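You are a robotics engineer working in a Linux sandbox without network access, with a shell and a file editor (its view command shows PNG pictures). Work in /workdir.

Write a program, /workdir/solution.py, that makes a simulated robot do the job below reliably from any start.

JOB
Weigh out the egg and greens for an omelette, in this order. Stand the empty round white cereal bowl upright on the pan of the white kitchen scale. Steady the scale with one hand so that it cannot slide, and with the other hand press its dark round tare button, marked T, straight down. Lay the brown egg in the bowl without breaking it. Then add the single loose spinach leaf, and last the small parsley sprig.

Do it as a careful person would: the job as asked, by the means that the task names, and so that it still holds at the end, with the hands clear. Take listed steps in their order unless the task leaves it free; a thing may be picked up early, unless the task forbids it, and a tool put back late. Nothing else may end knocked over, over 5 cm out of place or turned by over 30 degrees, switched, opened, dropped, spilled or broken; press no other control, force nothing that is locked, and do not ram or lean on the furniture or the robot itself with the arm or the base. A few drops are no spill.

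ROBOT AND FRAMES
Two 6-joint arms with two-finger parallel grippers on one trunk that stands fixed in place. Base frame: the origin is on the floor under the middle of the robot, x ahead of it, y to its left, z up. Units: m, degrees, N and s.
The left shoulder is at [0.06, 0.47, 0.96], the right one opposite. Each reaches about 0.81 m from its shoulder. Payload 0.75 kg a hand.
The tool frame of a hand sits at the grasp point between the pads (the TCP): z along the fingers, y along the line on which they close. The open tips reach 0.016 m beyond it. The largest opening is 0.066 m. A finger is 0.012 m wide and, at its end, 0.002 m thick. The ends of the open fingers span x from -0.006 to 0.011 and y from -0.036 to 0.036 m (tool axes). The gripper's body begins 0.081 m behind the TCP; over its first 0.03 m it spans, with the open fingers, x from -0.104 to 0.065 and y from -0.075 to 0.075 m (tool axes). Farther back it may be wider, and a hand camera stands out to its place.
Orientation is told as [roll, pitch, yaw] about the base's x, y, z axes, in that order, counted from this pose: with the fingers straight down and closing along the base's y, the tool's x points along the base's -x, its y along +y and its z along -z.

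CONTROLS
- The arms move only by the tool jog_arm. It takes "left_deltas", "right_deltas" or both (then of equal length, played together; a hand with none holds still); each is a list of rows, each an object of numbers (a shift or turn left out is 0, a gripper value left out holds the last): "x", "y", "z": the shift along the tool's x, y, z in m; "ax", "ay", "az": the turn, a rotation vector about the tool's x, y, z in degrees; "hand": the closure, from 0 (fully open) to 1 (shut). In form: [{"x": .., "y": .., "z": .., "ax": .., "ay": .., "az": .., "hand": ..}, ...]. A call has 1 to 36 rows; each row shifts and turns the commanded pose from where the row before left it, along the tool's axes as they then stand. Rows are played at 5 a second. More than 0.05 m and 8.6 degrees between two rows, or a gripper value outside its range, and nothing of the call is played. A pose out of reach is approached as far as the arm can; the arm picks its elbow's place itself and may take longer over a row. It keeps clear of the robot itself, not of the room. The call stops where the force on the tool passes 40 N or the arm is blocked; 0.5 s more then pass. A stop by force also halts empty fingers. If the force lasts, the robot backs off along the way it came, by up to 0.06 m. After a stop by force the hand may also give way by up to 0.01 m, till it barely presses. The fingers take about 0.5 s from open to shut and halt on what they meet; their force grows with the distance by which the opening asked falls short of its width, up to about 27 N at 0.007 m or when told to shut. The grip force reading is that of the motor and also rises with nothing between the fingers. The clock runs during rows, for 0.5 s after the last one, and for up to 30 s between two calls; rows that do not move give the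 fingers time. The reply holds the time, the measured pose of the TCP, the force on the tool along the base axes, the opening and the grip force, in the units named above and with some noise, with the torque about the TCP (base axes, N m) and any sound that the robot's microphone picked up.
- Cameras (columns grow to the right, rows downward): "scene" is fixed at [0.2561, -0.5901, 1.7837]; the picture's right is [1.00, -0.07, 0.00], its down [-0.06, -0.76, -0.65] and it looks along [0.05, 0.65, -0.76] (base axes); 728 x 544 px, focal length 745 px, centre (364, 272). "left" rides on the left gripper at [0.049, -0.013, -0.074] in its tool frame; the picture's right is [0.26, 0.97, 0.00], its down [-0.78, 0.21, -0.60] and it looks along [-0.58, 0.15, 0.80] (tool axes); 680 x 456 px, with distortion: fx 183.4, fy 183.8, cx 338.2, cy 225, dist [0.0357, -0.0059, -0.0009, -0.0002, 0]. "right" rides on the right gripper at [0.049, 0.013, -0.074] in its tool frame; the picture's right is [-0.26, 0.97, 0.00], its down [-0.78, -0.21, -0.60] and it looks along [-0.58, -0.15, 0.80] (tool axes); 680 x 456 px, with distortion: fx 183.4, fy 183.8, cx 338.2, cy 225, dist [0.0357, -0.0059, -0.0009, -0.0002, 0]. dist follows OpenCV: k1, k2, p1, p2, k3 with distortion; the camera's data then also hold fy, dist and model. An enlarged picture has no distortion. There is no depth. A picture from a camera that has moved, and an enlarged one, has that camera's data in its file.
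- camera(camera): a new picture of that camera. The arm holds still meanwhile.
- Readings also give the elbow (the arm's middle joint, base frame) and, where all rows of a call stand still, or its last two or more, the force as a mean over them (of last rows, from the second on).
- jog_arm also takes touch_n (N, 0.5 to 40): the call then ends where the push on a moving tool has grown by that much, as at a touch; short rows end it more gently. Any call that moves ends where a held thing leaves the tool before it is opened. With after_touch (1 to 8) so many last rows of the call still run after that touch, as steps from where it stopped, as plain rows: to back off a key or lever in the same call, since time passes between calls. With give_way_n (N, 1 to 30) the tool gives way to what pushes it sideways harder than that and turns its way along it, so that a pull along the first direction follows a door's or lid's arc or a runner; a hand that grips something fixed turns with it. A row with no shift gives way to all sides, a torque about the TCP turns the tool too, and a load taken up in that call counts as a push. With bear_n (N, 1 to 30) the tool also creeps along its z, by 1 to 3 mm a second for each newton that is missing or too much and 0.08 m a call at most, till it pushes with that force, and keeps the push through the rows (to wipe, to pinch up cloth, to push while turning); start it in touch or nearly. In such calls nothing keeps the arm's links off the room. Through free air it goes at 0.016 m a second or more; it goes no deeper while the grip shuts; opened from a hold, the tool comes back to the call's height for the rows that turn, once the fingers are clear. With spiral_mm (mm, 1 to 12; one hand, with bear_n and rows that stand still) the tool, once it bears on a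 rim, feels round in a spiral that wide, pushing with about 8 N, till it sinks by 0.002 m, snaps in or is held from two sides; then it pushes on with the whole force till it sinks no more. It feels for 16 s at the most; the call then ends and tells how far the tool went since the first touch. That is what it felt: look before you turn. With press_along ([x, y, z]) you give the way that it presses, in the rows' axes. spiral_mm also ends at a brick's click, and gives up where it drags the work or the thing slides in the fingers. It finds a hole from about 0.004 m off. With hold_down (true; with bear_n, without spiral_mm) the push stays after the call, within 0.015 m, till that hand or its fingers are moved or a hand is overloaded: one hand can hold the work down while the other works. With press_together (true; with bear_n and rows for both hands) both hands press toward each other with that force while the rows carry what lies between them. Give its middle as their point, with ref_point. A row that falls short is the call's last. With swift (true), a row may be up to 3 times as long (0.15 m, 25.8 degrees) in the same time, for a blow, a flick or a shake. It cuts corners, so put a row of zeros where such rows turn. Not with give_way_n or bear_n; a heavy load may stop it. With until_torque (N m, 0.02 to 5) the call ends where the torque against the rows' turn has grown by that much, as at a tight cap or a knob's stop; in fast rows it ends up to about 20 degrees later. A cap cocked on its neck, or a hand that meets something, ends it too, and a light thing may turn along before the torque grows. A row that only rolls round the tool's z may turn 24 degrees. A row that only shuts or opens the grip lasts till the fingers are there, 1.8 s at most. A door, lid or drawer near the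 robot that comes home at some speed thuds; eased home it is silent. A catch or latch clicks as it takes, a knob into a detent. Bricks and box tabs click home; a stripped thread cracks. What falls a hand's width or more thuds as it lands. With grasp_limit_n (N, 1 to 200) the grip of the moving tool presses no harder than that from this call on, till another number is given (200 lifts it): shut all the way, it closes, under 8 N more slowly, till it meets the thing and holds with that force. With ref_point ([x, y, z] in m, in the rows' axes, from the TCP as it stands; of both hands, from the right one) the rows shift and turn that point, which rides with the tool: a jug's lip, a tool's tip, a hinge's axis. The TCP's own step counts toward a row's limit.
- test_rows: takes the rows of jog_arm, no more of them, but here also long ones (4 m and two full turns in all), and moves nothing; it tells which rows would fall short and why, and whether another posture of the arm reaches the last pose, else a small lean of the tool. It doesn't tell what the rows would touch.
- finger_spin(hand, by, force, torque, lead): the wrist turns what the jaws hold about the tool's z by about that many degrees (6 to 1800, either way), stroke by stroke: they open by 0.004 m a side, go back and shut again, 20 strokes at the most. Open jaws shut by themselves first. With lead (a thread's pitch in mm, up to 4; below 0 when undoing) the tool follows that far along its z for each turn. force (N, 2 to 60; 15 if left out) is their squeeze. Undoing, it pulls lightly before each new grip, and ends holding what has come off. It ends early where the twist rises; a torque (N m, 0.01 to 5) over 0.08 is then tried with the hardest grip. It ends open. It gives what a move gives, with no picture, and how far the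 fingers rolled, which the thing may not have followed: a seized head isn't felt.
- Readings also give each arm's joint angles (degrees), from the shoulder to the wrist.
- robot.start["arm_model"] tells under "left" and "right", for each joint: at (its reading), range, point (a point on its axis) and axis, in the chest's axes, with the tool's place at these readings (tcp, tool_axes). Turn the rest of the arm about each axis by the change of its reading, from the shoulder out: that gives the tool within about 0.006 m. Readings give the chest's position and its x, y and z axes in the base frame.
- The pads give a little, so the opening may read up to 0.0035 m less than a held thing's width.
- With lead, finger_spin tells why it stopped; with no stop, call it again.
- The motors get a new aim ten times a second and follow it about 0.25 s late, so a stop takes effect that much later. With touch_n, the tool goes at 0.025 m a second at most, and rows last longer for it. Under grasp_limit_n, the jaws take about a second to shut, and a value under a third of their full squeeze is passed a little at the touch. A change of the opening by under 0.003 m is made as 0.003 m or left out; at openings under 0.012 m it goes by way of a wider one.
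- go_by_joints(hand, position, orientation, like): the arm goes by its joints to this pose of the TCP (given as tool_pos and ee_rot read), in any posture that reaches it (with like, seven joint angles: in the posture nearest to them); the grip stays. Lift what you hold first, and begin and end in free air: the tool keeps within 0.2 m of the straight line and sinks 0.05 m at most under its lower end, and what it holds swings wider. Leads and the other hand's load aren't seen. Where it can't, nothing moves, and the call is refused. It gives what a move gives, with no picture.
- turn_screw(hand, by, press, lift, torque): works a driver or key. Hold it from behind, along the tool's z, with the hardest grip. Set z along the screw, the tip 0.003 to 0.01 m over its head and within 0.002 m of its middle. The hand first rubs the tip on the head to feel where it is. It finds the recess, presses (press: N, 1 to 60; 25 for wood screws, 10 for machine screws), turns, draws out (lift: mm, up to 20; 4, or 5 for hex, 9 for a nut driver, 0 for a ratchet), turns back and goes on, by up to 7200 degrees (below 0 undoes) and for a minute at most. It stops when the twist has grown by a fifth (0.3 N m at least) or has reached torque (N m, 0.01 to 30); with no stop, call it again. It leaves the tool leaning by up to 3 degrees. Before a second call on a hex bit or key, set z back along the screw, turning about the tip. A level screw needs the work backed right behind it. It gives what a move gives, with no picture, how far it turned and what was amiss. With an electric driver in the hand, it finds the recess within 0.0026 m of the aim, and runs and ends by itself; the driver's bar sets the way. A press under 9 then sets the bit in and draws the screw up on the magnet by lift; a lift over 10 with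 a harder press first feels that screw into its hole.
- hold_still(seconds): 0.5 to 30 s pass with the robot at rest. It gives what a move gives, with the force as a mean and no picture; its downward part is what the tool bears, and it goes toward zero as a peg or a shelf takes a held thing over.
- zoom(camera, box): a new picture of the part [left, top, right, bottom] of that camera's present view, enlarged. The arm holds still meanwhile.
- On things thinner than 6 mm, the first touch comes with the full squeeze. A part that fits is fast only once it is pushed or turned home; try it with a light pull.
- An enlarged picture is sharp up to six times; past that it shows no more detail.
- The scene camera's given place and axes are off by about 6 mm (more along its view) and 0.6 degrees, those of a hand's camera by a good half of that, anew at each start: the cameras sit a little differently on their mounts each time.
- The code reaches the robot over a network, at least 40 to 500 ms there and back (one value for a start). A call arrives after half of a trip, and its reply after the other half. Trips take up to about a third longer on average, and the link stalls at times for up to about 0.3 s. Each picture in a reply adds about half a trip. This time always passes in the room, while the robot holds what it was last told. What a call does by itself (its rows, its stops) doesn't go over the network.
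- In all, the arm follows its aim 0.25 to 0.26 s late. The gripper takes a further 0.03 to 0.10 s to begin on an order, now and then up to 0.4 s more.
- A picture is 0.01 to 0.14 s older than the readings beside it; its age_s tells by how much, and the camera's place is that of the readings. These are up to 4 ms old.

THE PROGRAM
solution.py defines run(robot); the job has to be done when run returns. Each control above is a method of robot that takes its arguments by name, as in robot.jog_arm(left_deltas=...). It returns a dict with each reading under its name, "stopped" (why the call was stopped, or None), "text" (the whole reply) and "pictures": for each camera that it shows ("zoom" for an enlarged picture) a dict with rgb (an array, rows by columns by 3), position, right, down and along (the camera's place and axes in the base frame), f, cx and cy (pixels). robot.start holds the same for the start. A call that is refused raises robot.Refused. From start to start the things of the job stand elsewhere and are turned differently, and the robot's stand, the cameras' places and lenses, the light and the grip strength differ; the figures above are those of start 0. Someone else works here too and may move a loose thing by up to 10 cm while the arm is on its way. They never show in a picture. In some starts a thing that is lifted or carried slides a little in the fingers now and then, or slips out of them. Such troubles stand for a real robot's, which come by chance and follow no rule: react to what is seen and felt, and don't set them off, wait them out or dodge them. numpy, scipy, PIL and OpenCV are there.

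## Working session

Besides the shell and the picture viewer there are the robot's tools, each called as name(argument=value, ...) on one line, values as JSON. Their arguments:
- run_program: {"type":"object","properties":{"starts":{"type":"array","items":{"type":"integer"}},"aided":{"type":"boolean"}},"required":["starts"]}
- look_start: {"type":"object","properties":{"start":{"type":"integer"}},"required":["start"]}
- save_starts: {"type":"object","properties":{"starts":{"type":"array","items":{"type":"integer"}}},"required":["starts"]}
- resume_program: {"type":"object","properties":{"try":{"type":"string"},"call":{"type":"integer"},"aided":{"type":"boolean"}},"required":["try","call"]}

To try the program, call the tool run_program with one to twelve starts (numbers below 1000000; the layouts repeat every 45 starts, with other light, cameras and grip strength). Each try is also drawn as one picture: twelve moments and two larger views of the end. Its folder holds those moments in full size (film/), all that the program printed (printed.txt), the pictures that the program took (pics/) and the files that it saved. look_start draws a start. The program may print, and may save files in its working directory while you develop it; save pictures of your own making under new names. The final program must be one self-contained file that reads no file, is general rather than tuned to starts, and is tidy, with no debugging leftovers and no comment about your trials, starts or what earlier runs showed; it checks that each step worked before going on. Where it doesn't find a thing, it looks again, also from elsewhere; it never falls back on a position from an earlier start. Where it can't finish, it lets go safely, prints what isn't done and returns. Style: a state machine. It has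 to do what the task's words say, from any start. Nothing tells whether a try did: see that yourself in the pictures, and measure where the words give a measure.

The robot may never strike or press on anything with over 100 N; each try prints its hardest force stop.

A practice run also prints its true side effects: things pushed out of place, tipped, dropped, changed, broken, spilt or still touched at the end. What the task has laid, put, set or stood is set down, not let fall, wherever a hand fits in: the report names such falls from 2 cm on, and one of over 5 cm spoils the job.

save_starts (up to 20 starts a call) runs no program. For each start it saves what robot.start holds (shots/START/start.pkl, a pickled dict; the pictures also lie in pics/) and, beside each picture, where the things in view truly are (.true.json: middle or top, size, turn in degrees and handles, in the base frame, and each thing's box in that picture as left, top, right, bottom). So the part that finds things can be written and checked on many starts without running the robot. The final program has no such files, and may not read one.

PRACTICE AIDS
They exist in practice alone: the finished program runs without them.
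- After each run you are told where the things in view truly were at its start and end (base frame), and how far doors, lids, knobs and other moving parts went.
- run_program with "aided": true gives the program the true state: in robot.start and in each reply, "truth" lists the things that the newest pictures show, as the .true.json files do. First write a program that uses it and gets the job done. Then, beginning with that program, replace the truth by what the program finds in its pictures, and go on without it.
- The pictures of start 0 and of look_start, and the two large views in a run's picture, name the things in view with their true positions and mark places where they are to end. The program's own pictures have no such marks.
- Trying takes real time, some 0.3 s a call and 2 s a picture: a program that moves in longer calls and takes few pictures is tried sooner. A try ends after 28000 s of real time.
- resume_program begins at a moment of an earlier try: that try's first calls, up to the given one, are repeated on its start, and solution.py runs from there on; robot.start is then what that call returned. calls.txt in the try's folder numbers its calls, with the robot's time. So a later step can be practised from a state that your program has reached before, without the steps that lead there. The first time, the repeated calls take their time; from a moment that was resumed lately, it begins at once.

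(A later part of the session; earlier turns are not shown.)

View /workdir/pics/m0.png

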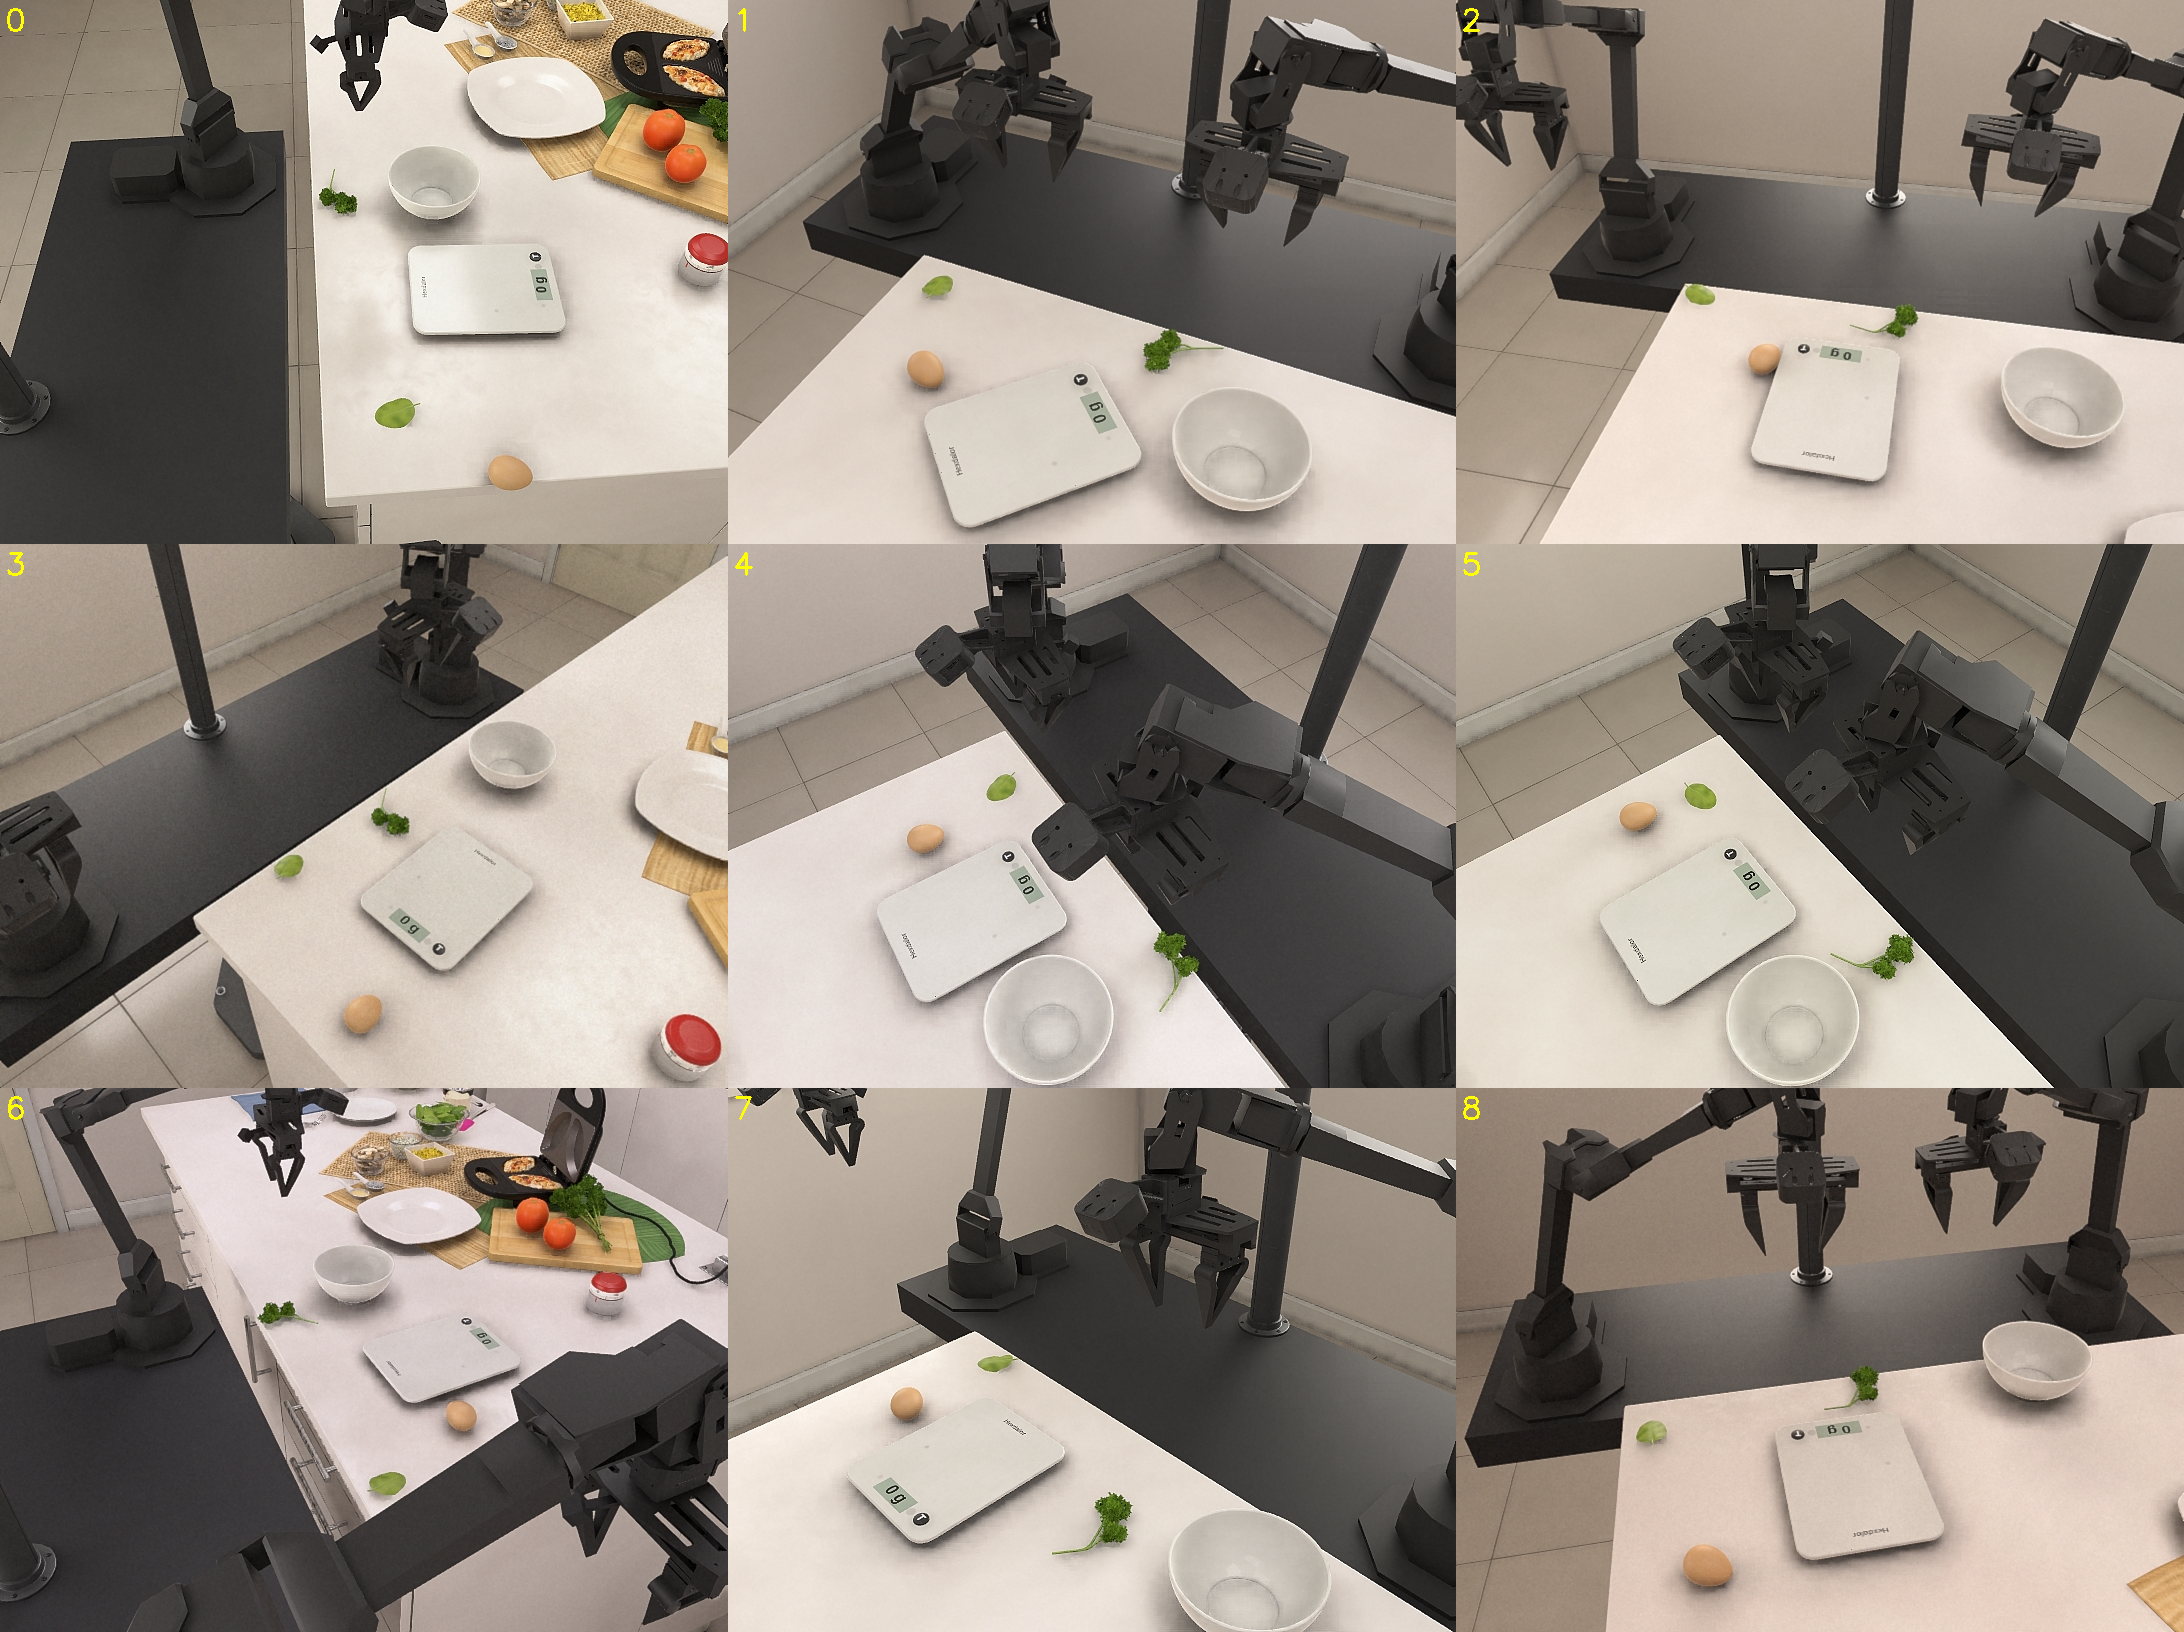

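View /workdir/pics/m1.png

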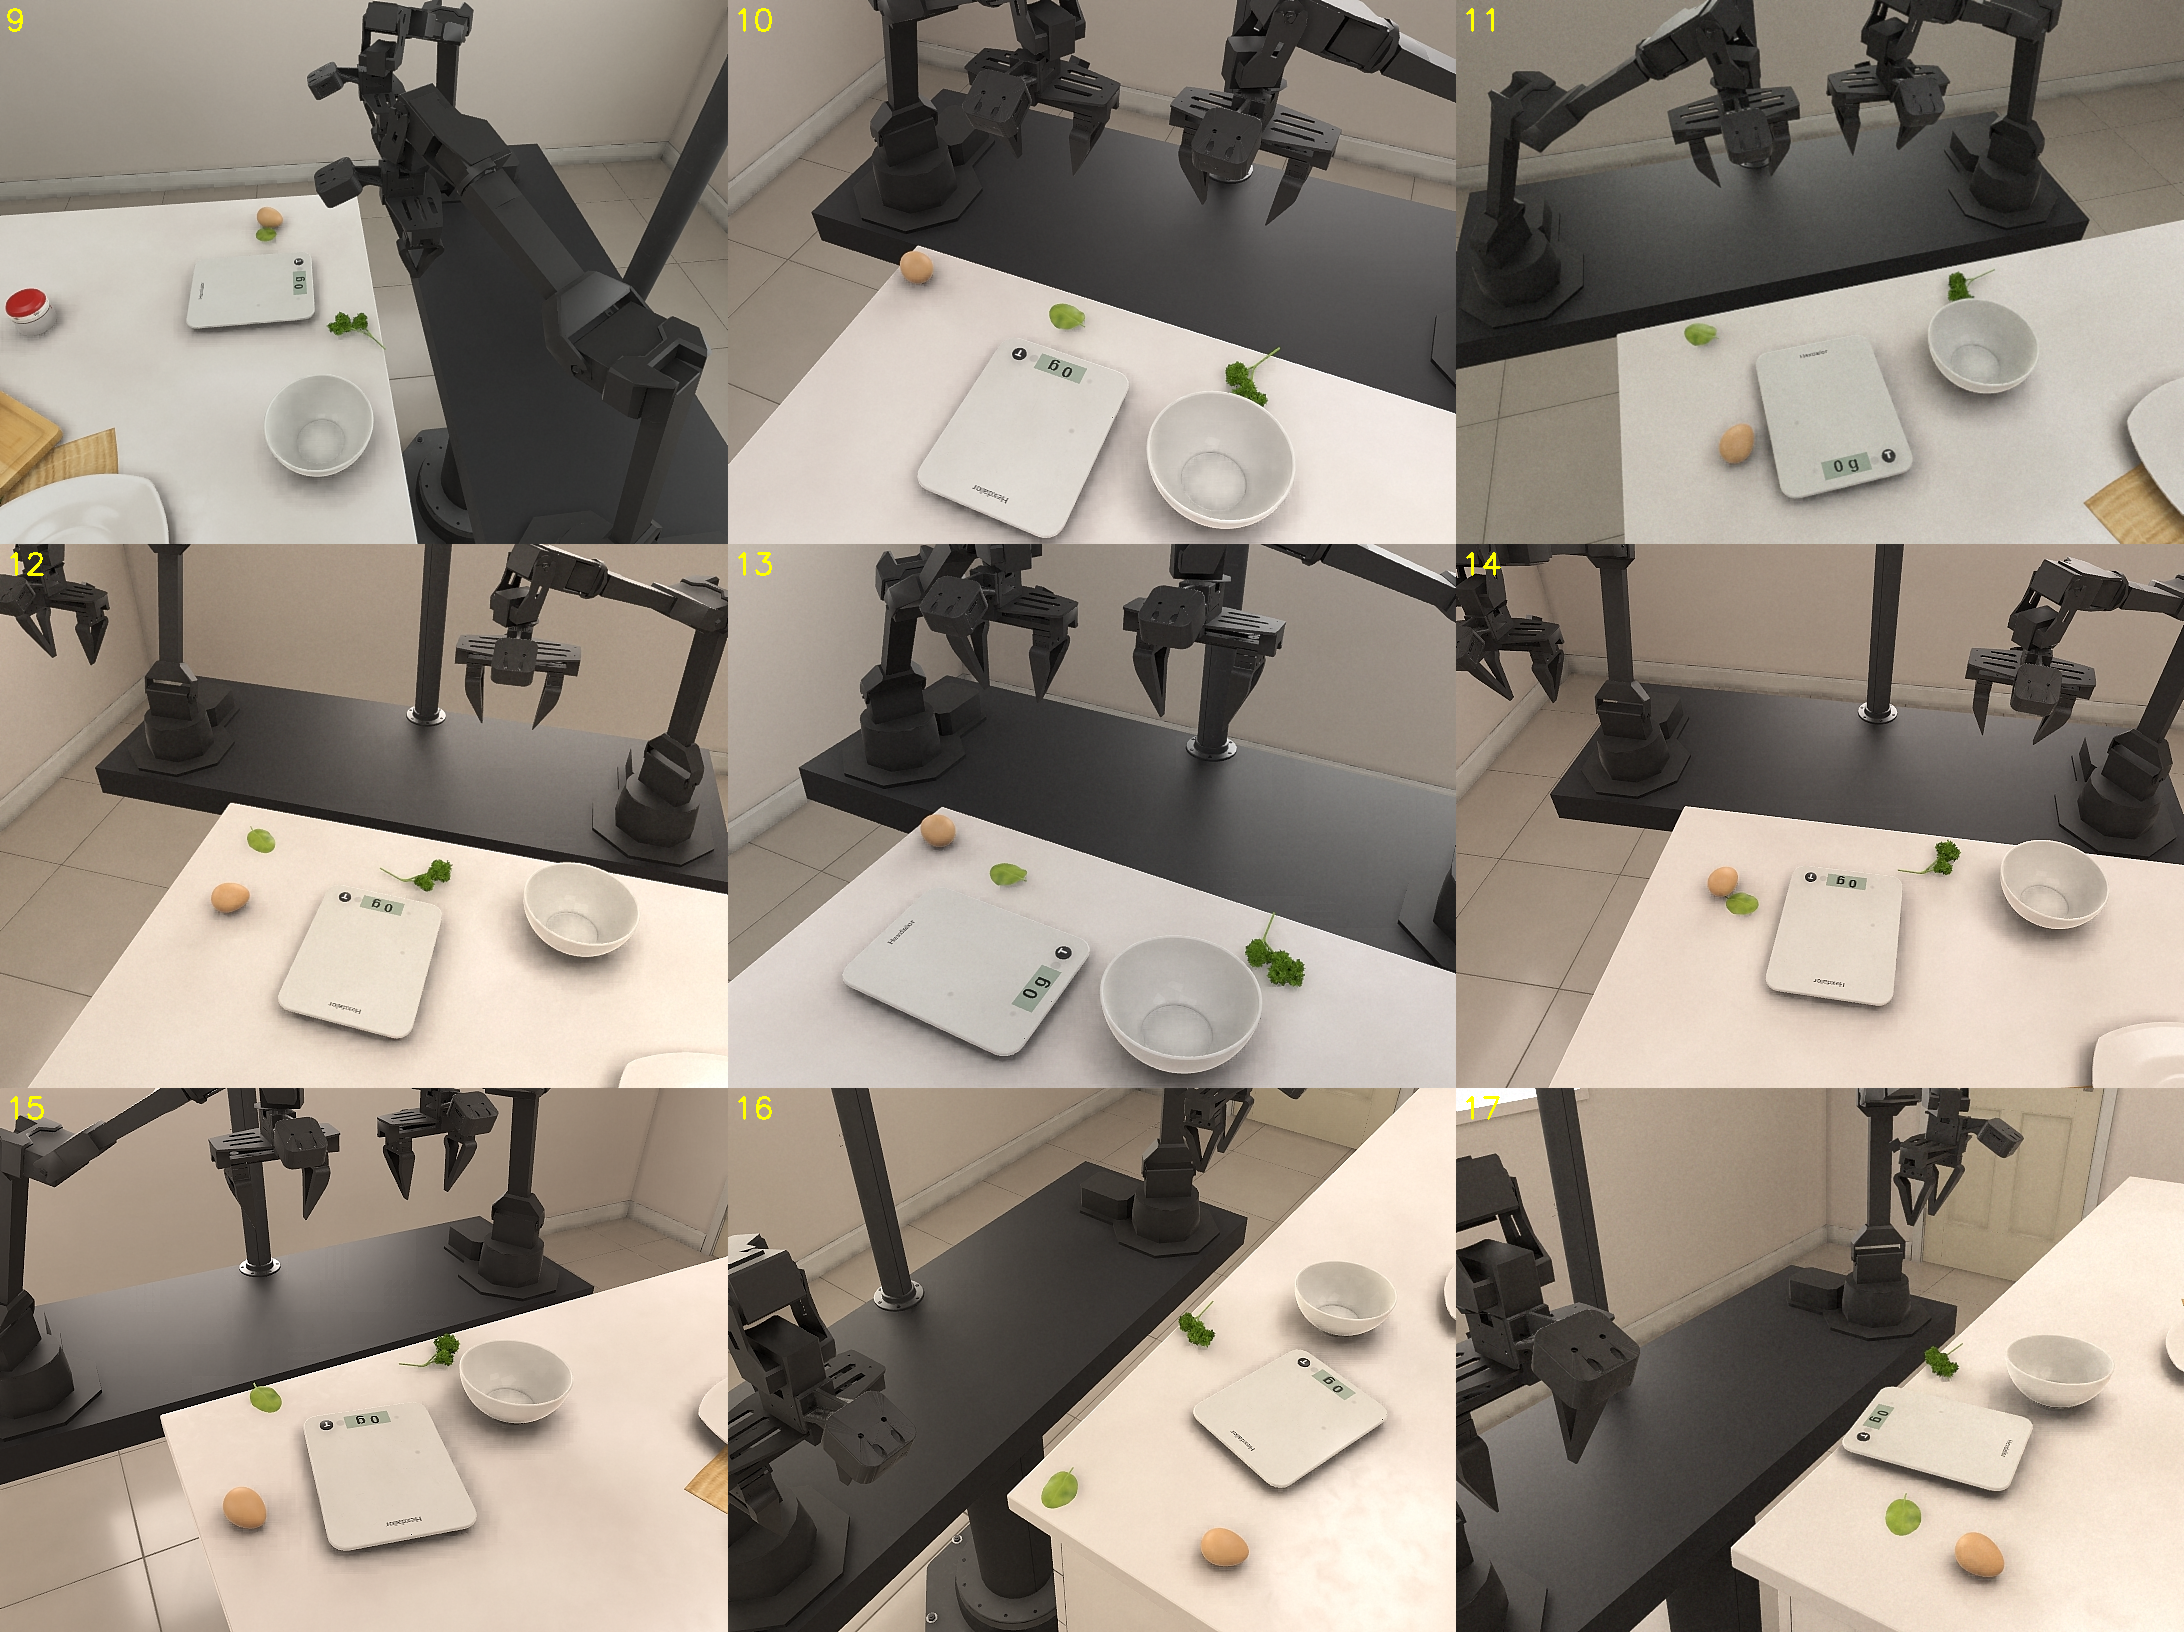

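View /workdir/pics/m2.png

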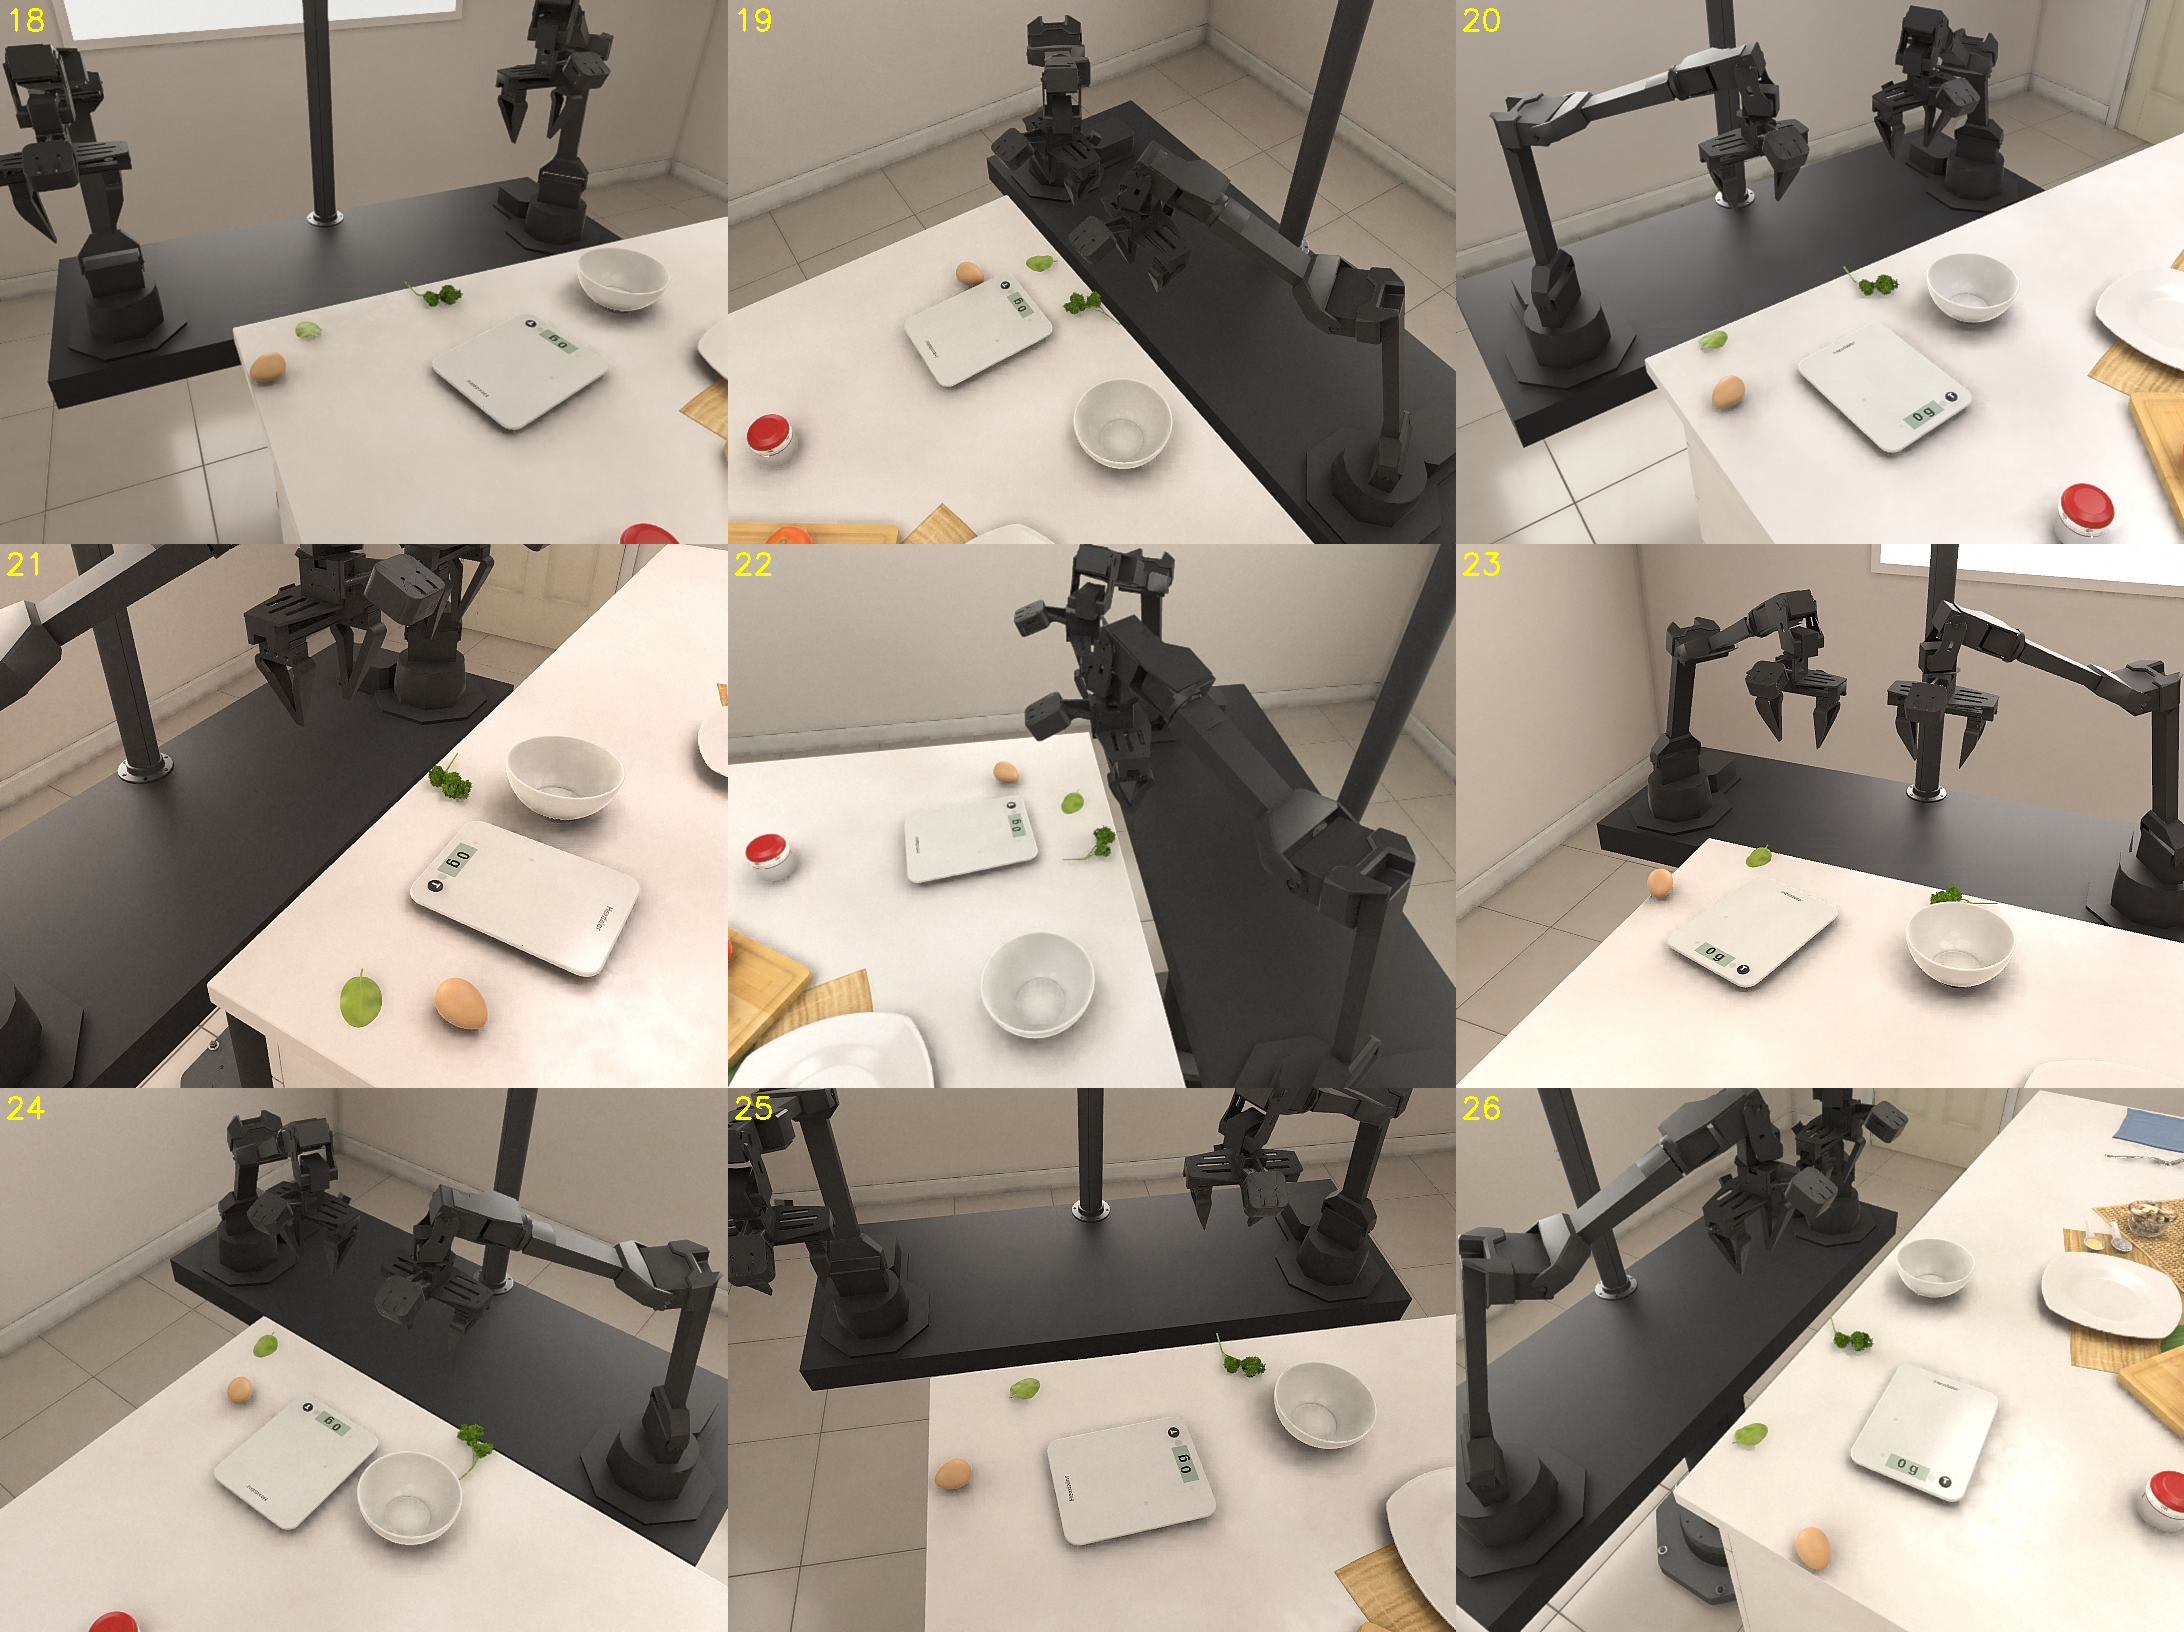

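View /workdir/pics/m3.png

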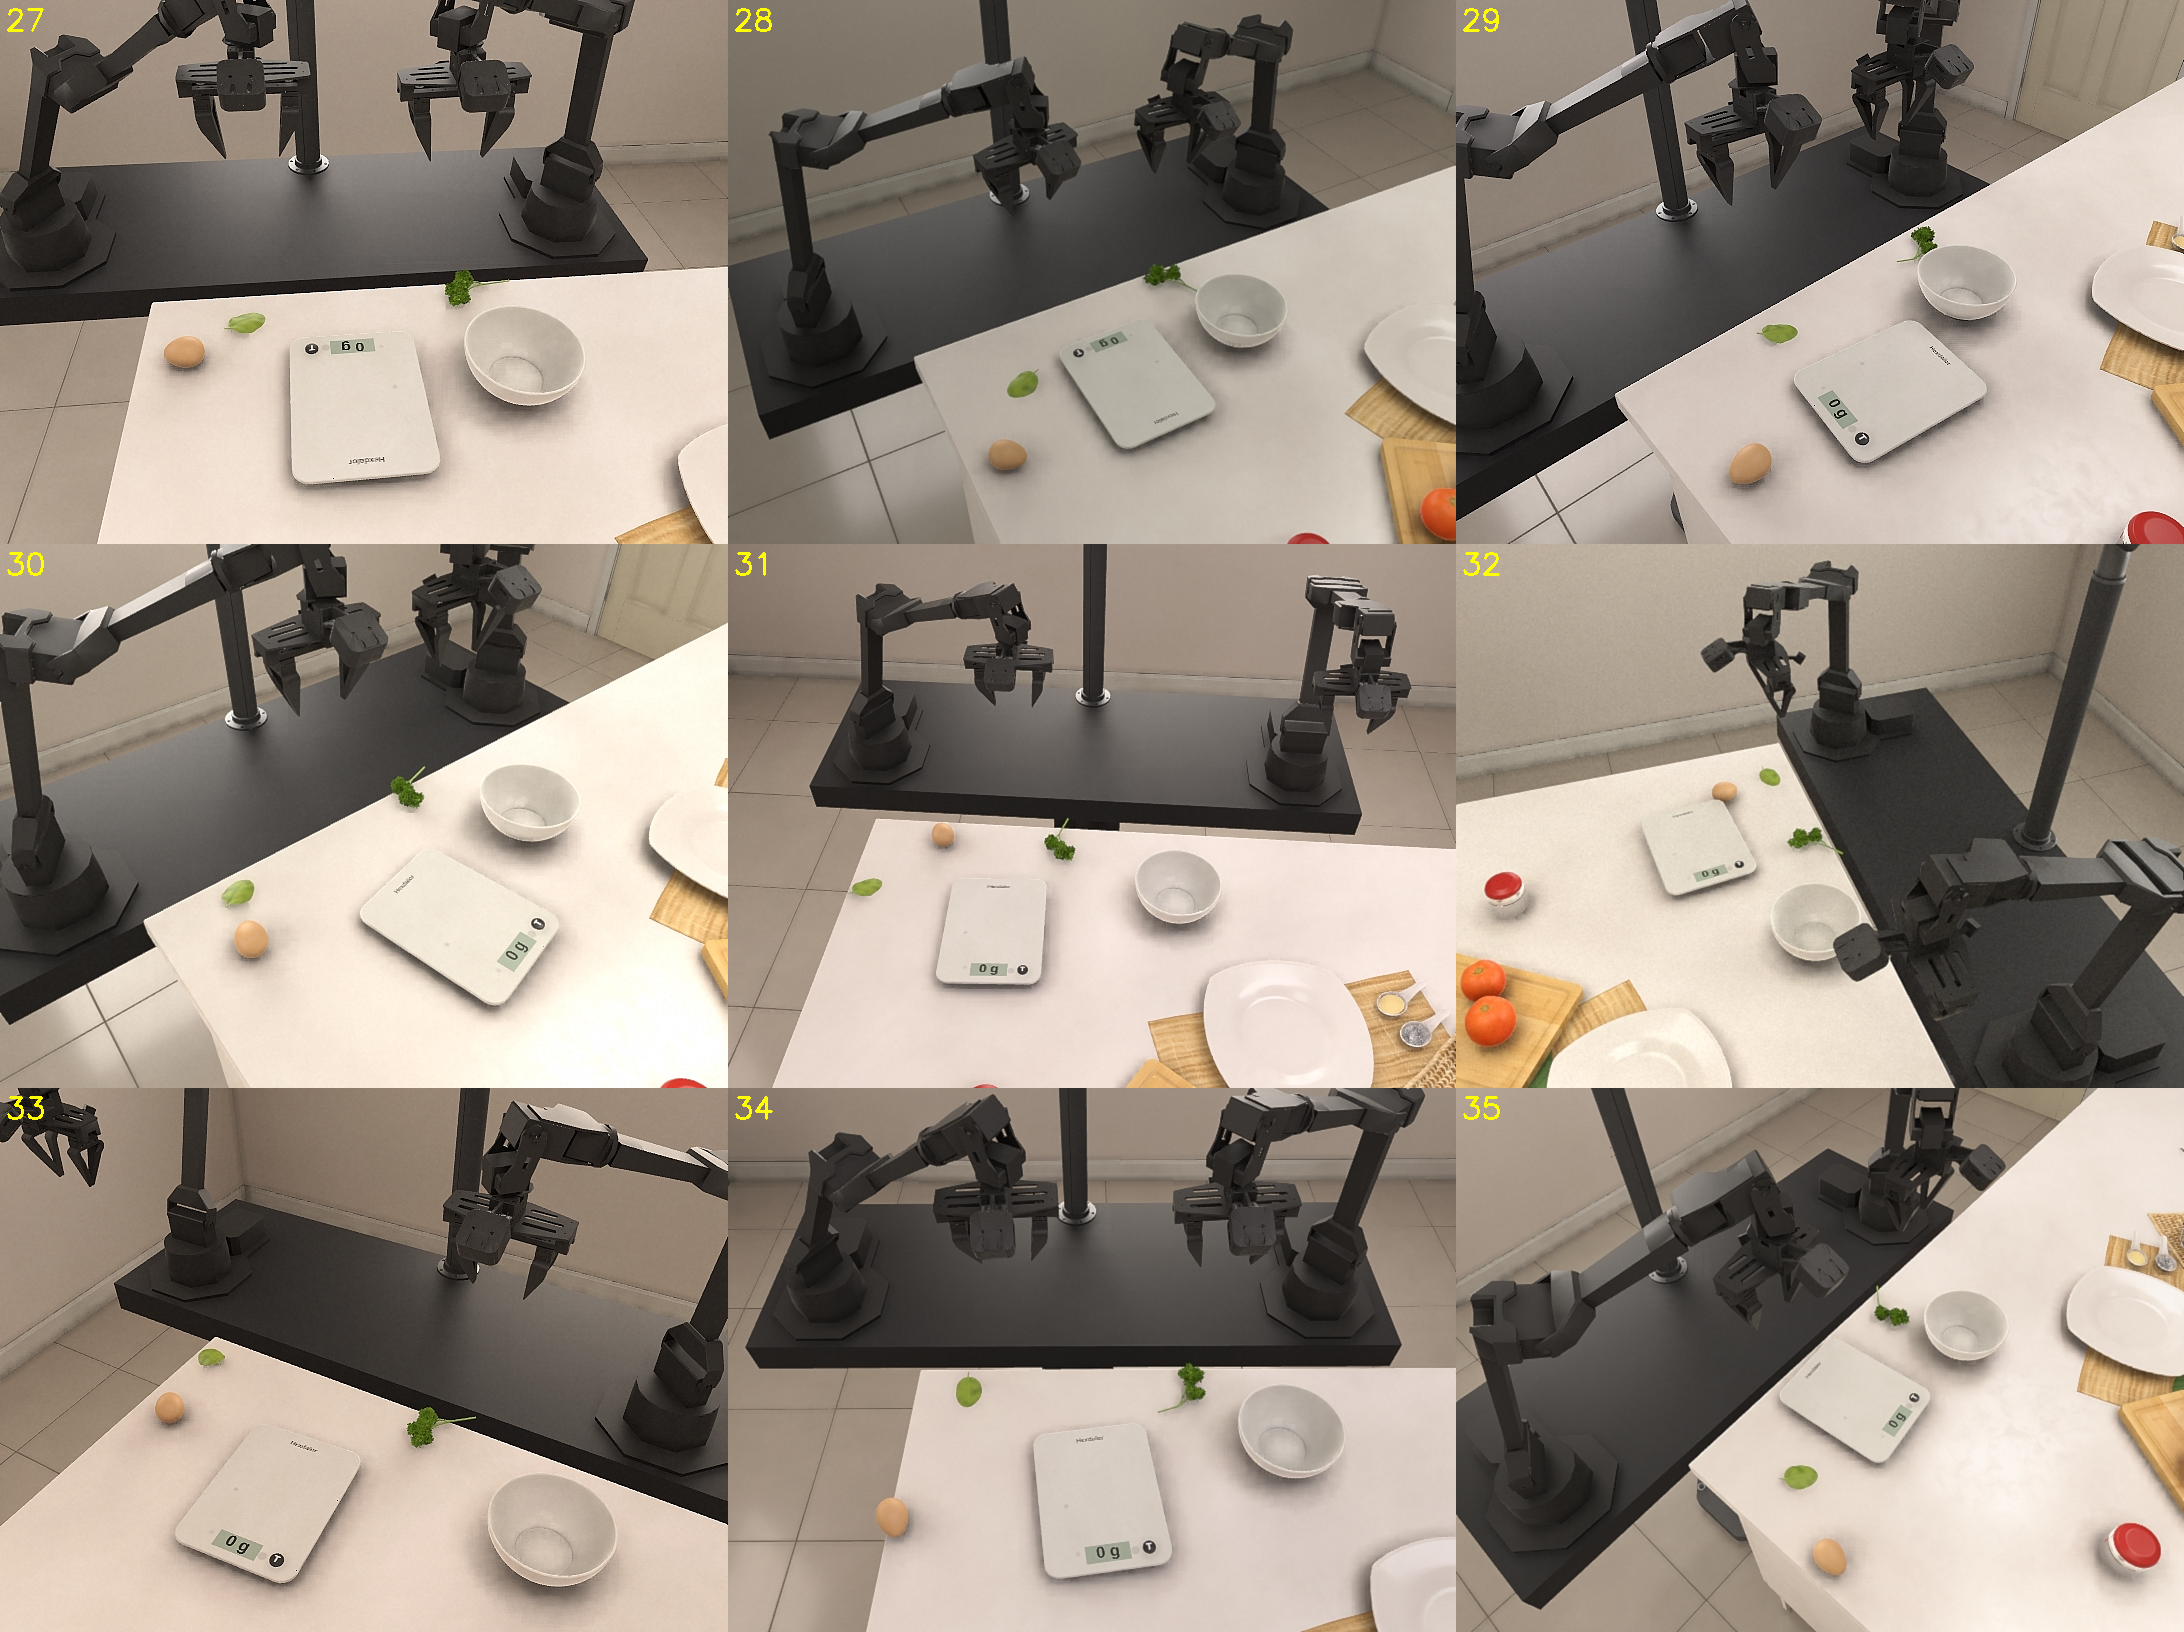

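View /workdir/pics/m4.png

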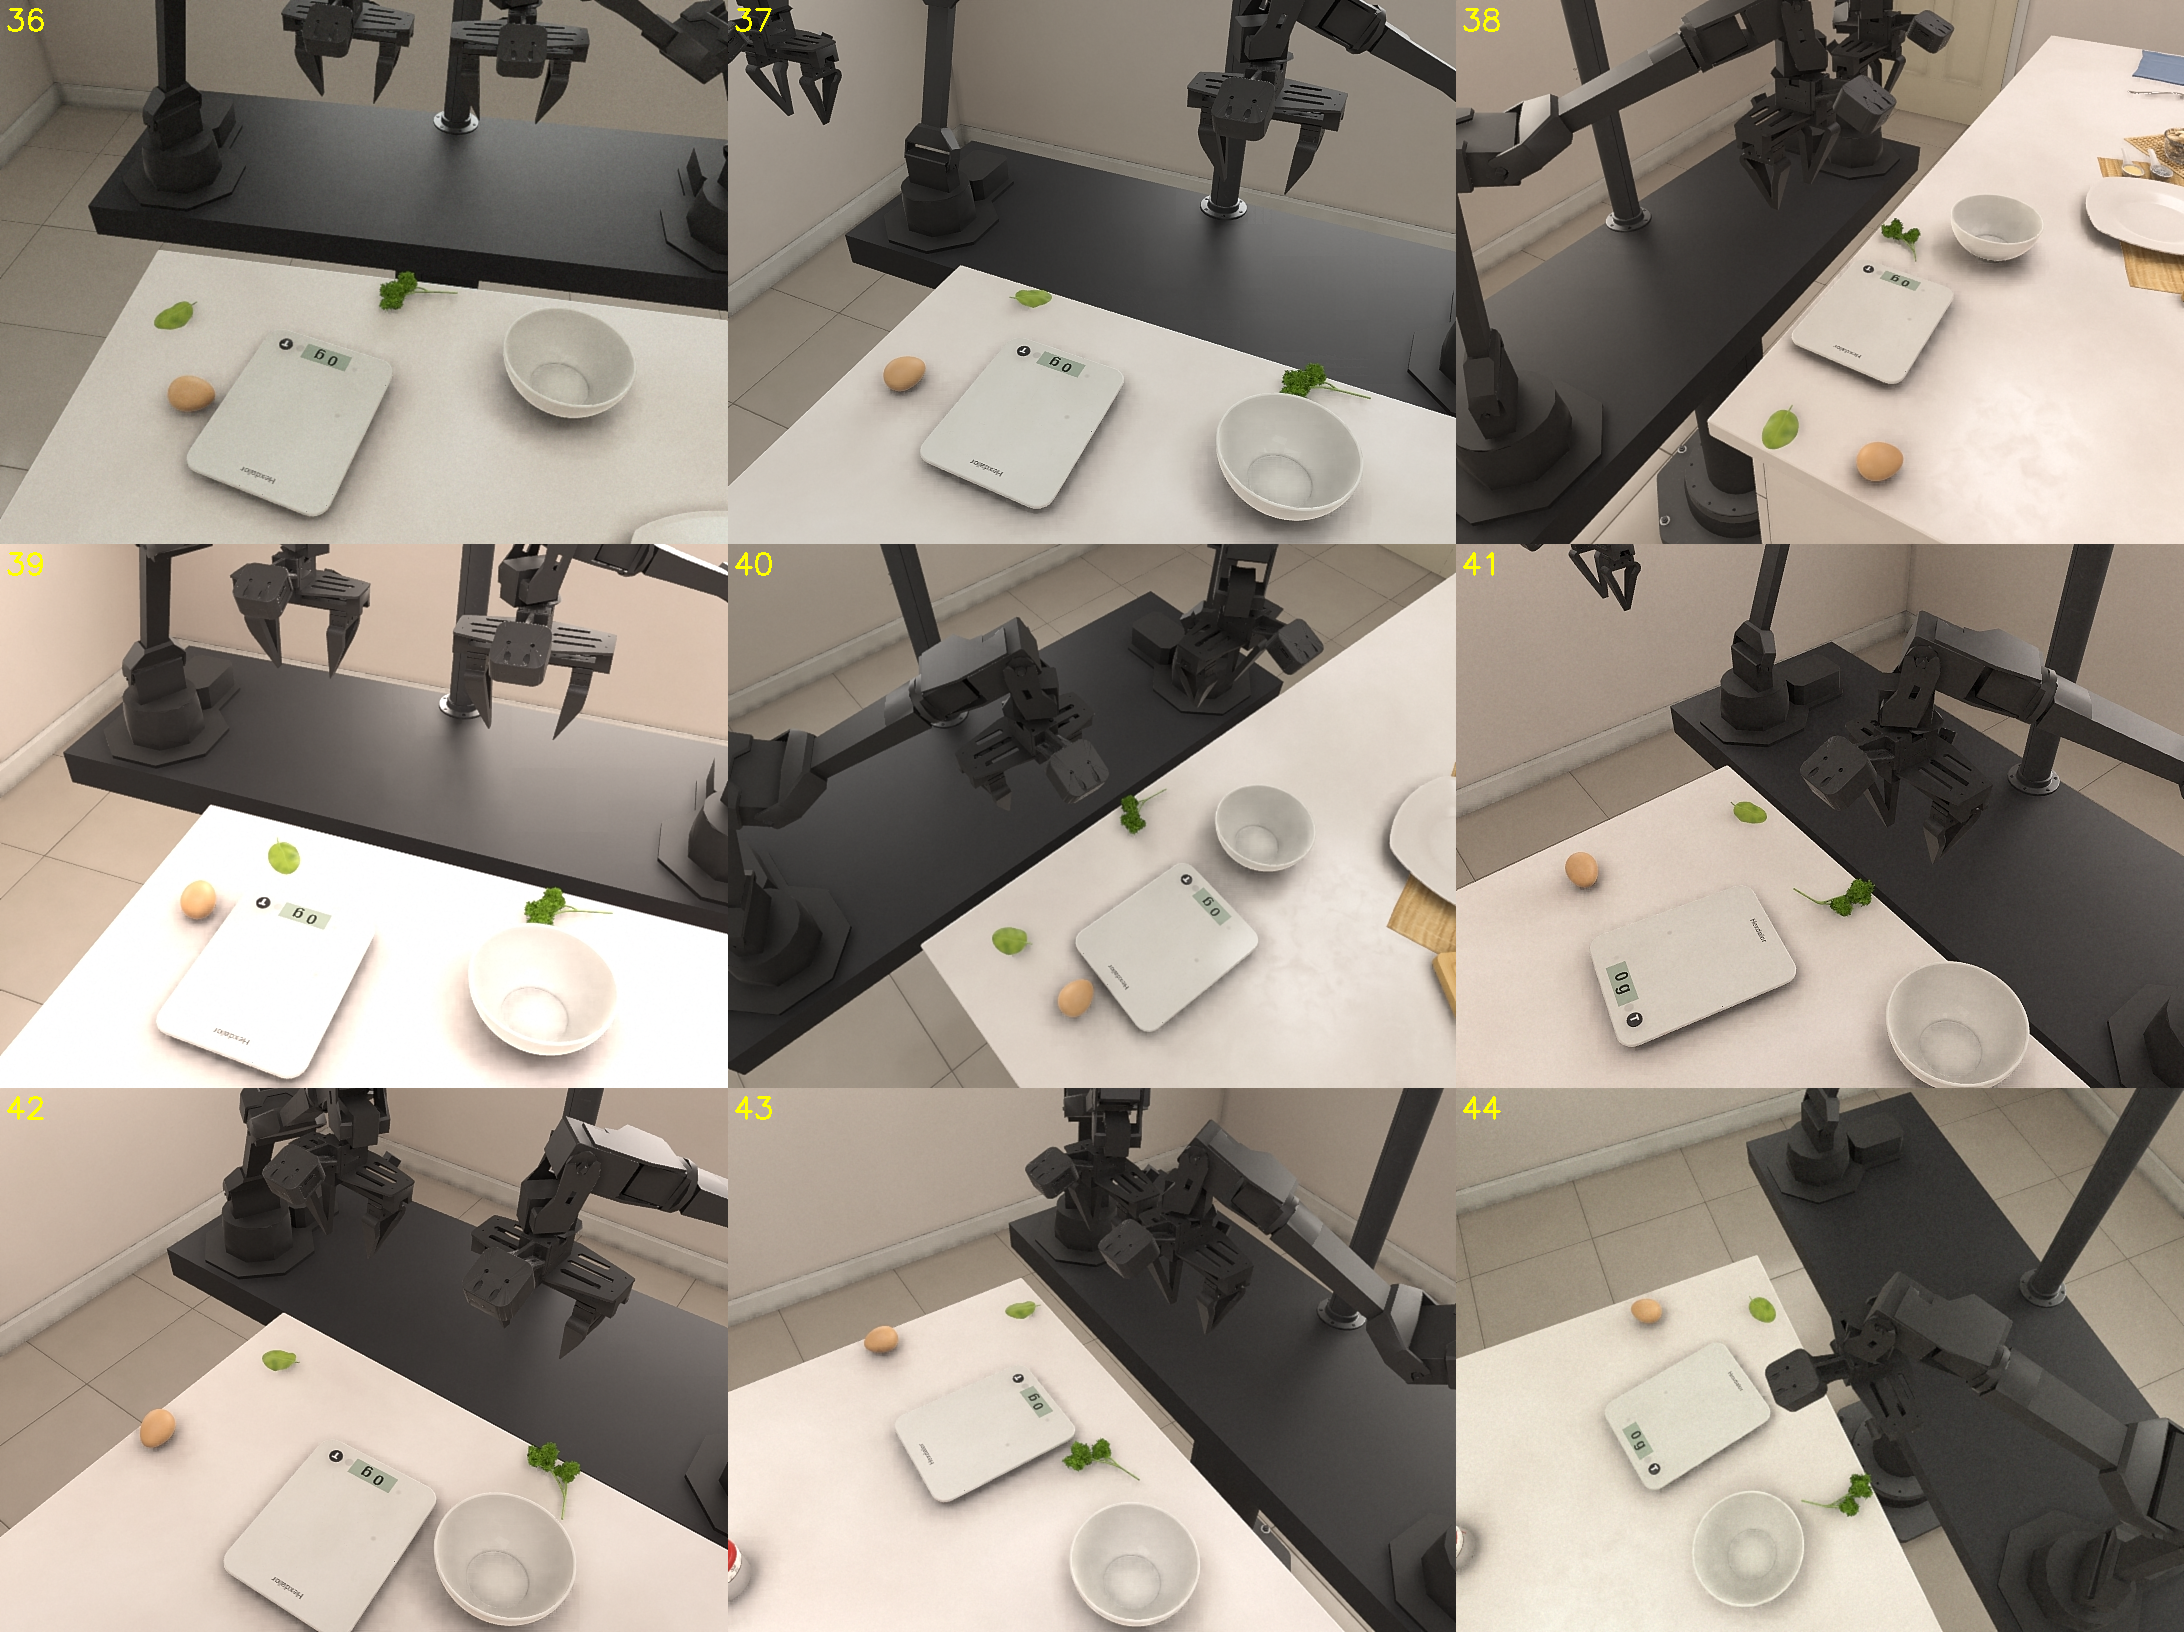

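```bash
cd /workdir; cat > dev/base0.py <<'E'
import numpy as np, cv2, pickle, time
from scipy.spatial.transform import Rotation as Rot
R0=np.diag([-1.,1,-1])
def rot_of(rpy): return Rot.from_euler('xyz',rpy,degrees=True).as_matrix()@R0
def pose(r,h): return np.array(r[h+'_tool_pos']),rot_of(r[h+'_ee_rot'])
def rows_to(p,R,p1,R1,step=0.04,ang=8.0,n=None):
    rv=Rot.from_matrix(R.T@R1).as_rotvec()
    if n is None: n=int(max(1,np.ceil(np.linalg.norm(p1-p)/step),np.ceil(np.degrees(np.linalg.norm(rv))/ang)))
    rows=[];Rc=R
    for i in range(n):
        d=Rc.T@(p1-p)/n; a=np.degrees(rv)/n
        rows.append(dict(x=float(d[0]),y=float(d[1]),z=float(d[2]),ax=float(a[0]),ay=float(a[1]),az=float(a[2])))
        Rc=Rc@Rot.from_rotvec(rv/n).as_matrix()
    return rows
def brief(tag,r,h):
    print(tag,'t',r['time'],r[h+'_tool_pos'],r[h+'_ee_rot'],'F',r[h+'_wrist_force'],'o',r[h+'_opening'],r[h+'_grasp_force'],r['stopped'],list(r.get('pictures',{})))
E
cat dev/base0.py > solution.py; cat >> solution.py <<'E'
def run(robot):
    r=robot.start; h='left'
    p,R=pose(r,h)
    p1=np.array([0.45,0.15,1.10]);R1=rot_of([0,0,-30])
    r=robot.jog_arm(left_deltas=rows_to(p,R,p1,R1)); print(r['text']); print({k:v for k,v in r.items() if k not in('text','pictures','truth')})
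    brief('a',r,h)
    for i in range(3):
        r=robot.jog_arm(left_deltas=[{}]); brief('zero',r,h)
    for i in range(4):
        r=robot.jog_arm(left_deltas=[{'x':0.002}]); brief('x+2',r,h)
    for i in range(4):
        r=robot.jog_arm(left_deltas=[{'x':-0.002}]); brief('x-2',r,h)
    for i in range(4):
        r=robot.jog_arm(left_deltas=[{'z':0.002}]); brief('z+2',r,h)
    for i in range(4):
        r=robot.jog_arm(left_deltas=[{'z':-0.002}]); brief('z-2',r,h)
    for i in range(4):
        r=robot.jog_arm(left_deltas=[{'y':0.002}]); brief('y+2',r,h)
    for i in range(4):
        r=robot.jog_arm(left_deltas=[{'y':-0.002}]); brief('y-2',r,h)
    r=robot.camera(camera='left'); print(r['text']); print(r.keys())
    r=robot.zoom(camera='left',box=[240,100,440,300]); print(r['text']); print({k:(v if k!='rgb' else v.shape) for k,v in r['pictures']['zoom'].items()})
    r=robot.jog_arm(left_deltas=[{'hand':1}]); brief('shut',r,h)
    r=robot.camera(camera='left')
    r=robot.zoom(camera='scene',box=[400,220,580,350]); print({k:(v if k!='rgb' else v.shape) for k,v in r['pictures']['zoom'].items()})
    r=robot.test_rows(left_deltas=[{'x':-0.3},{'x':-0.3}]); print(r)
    r=robot.hold_still(seconds=1); print(r['text'])
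E
```

```text
(no output)
```

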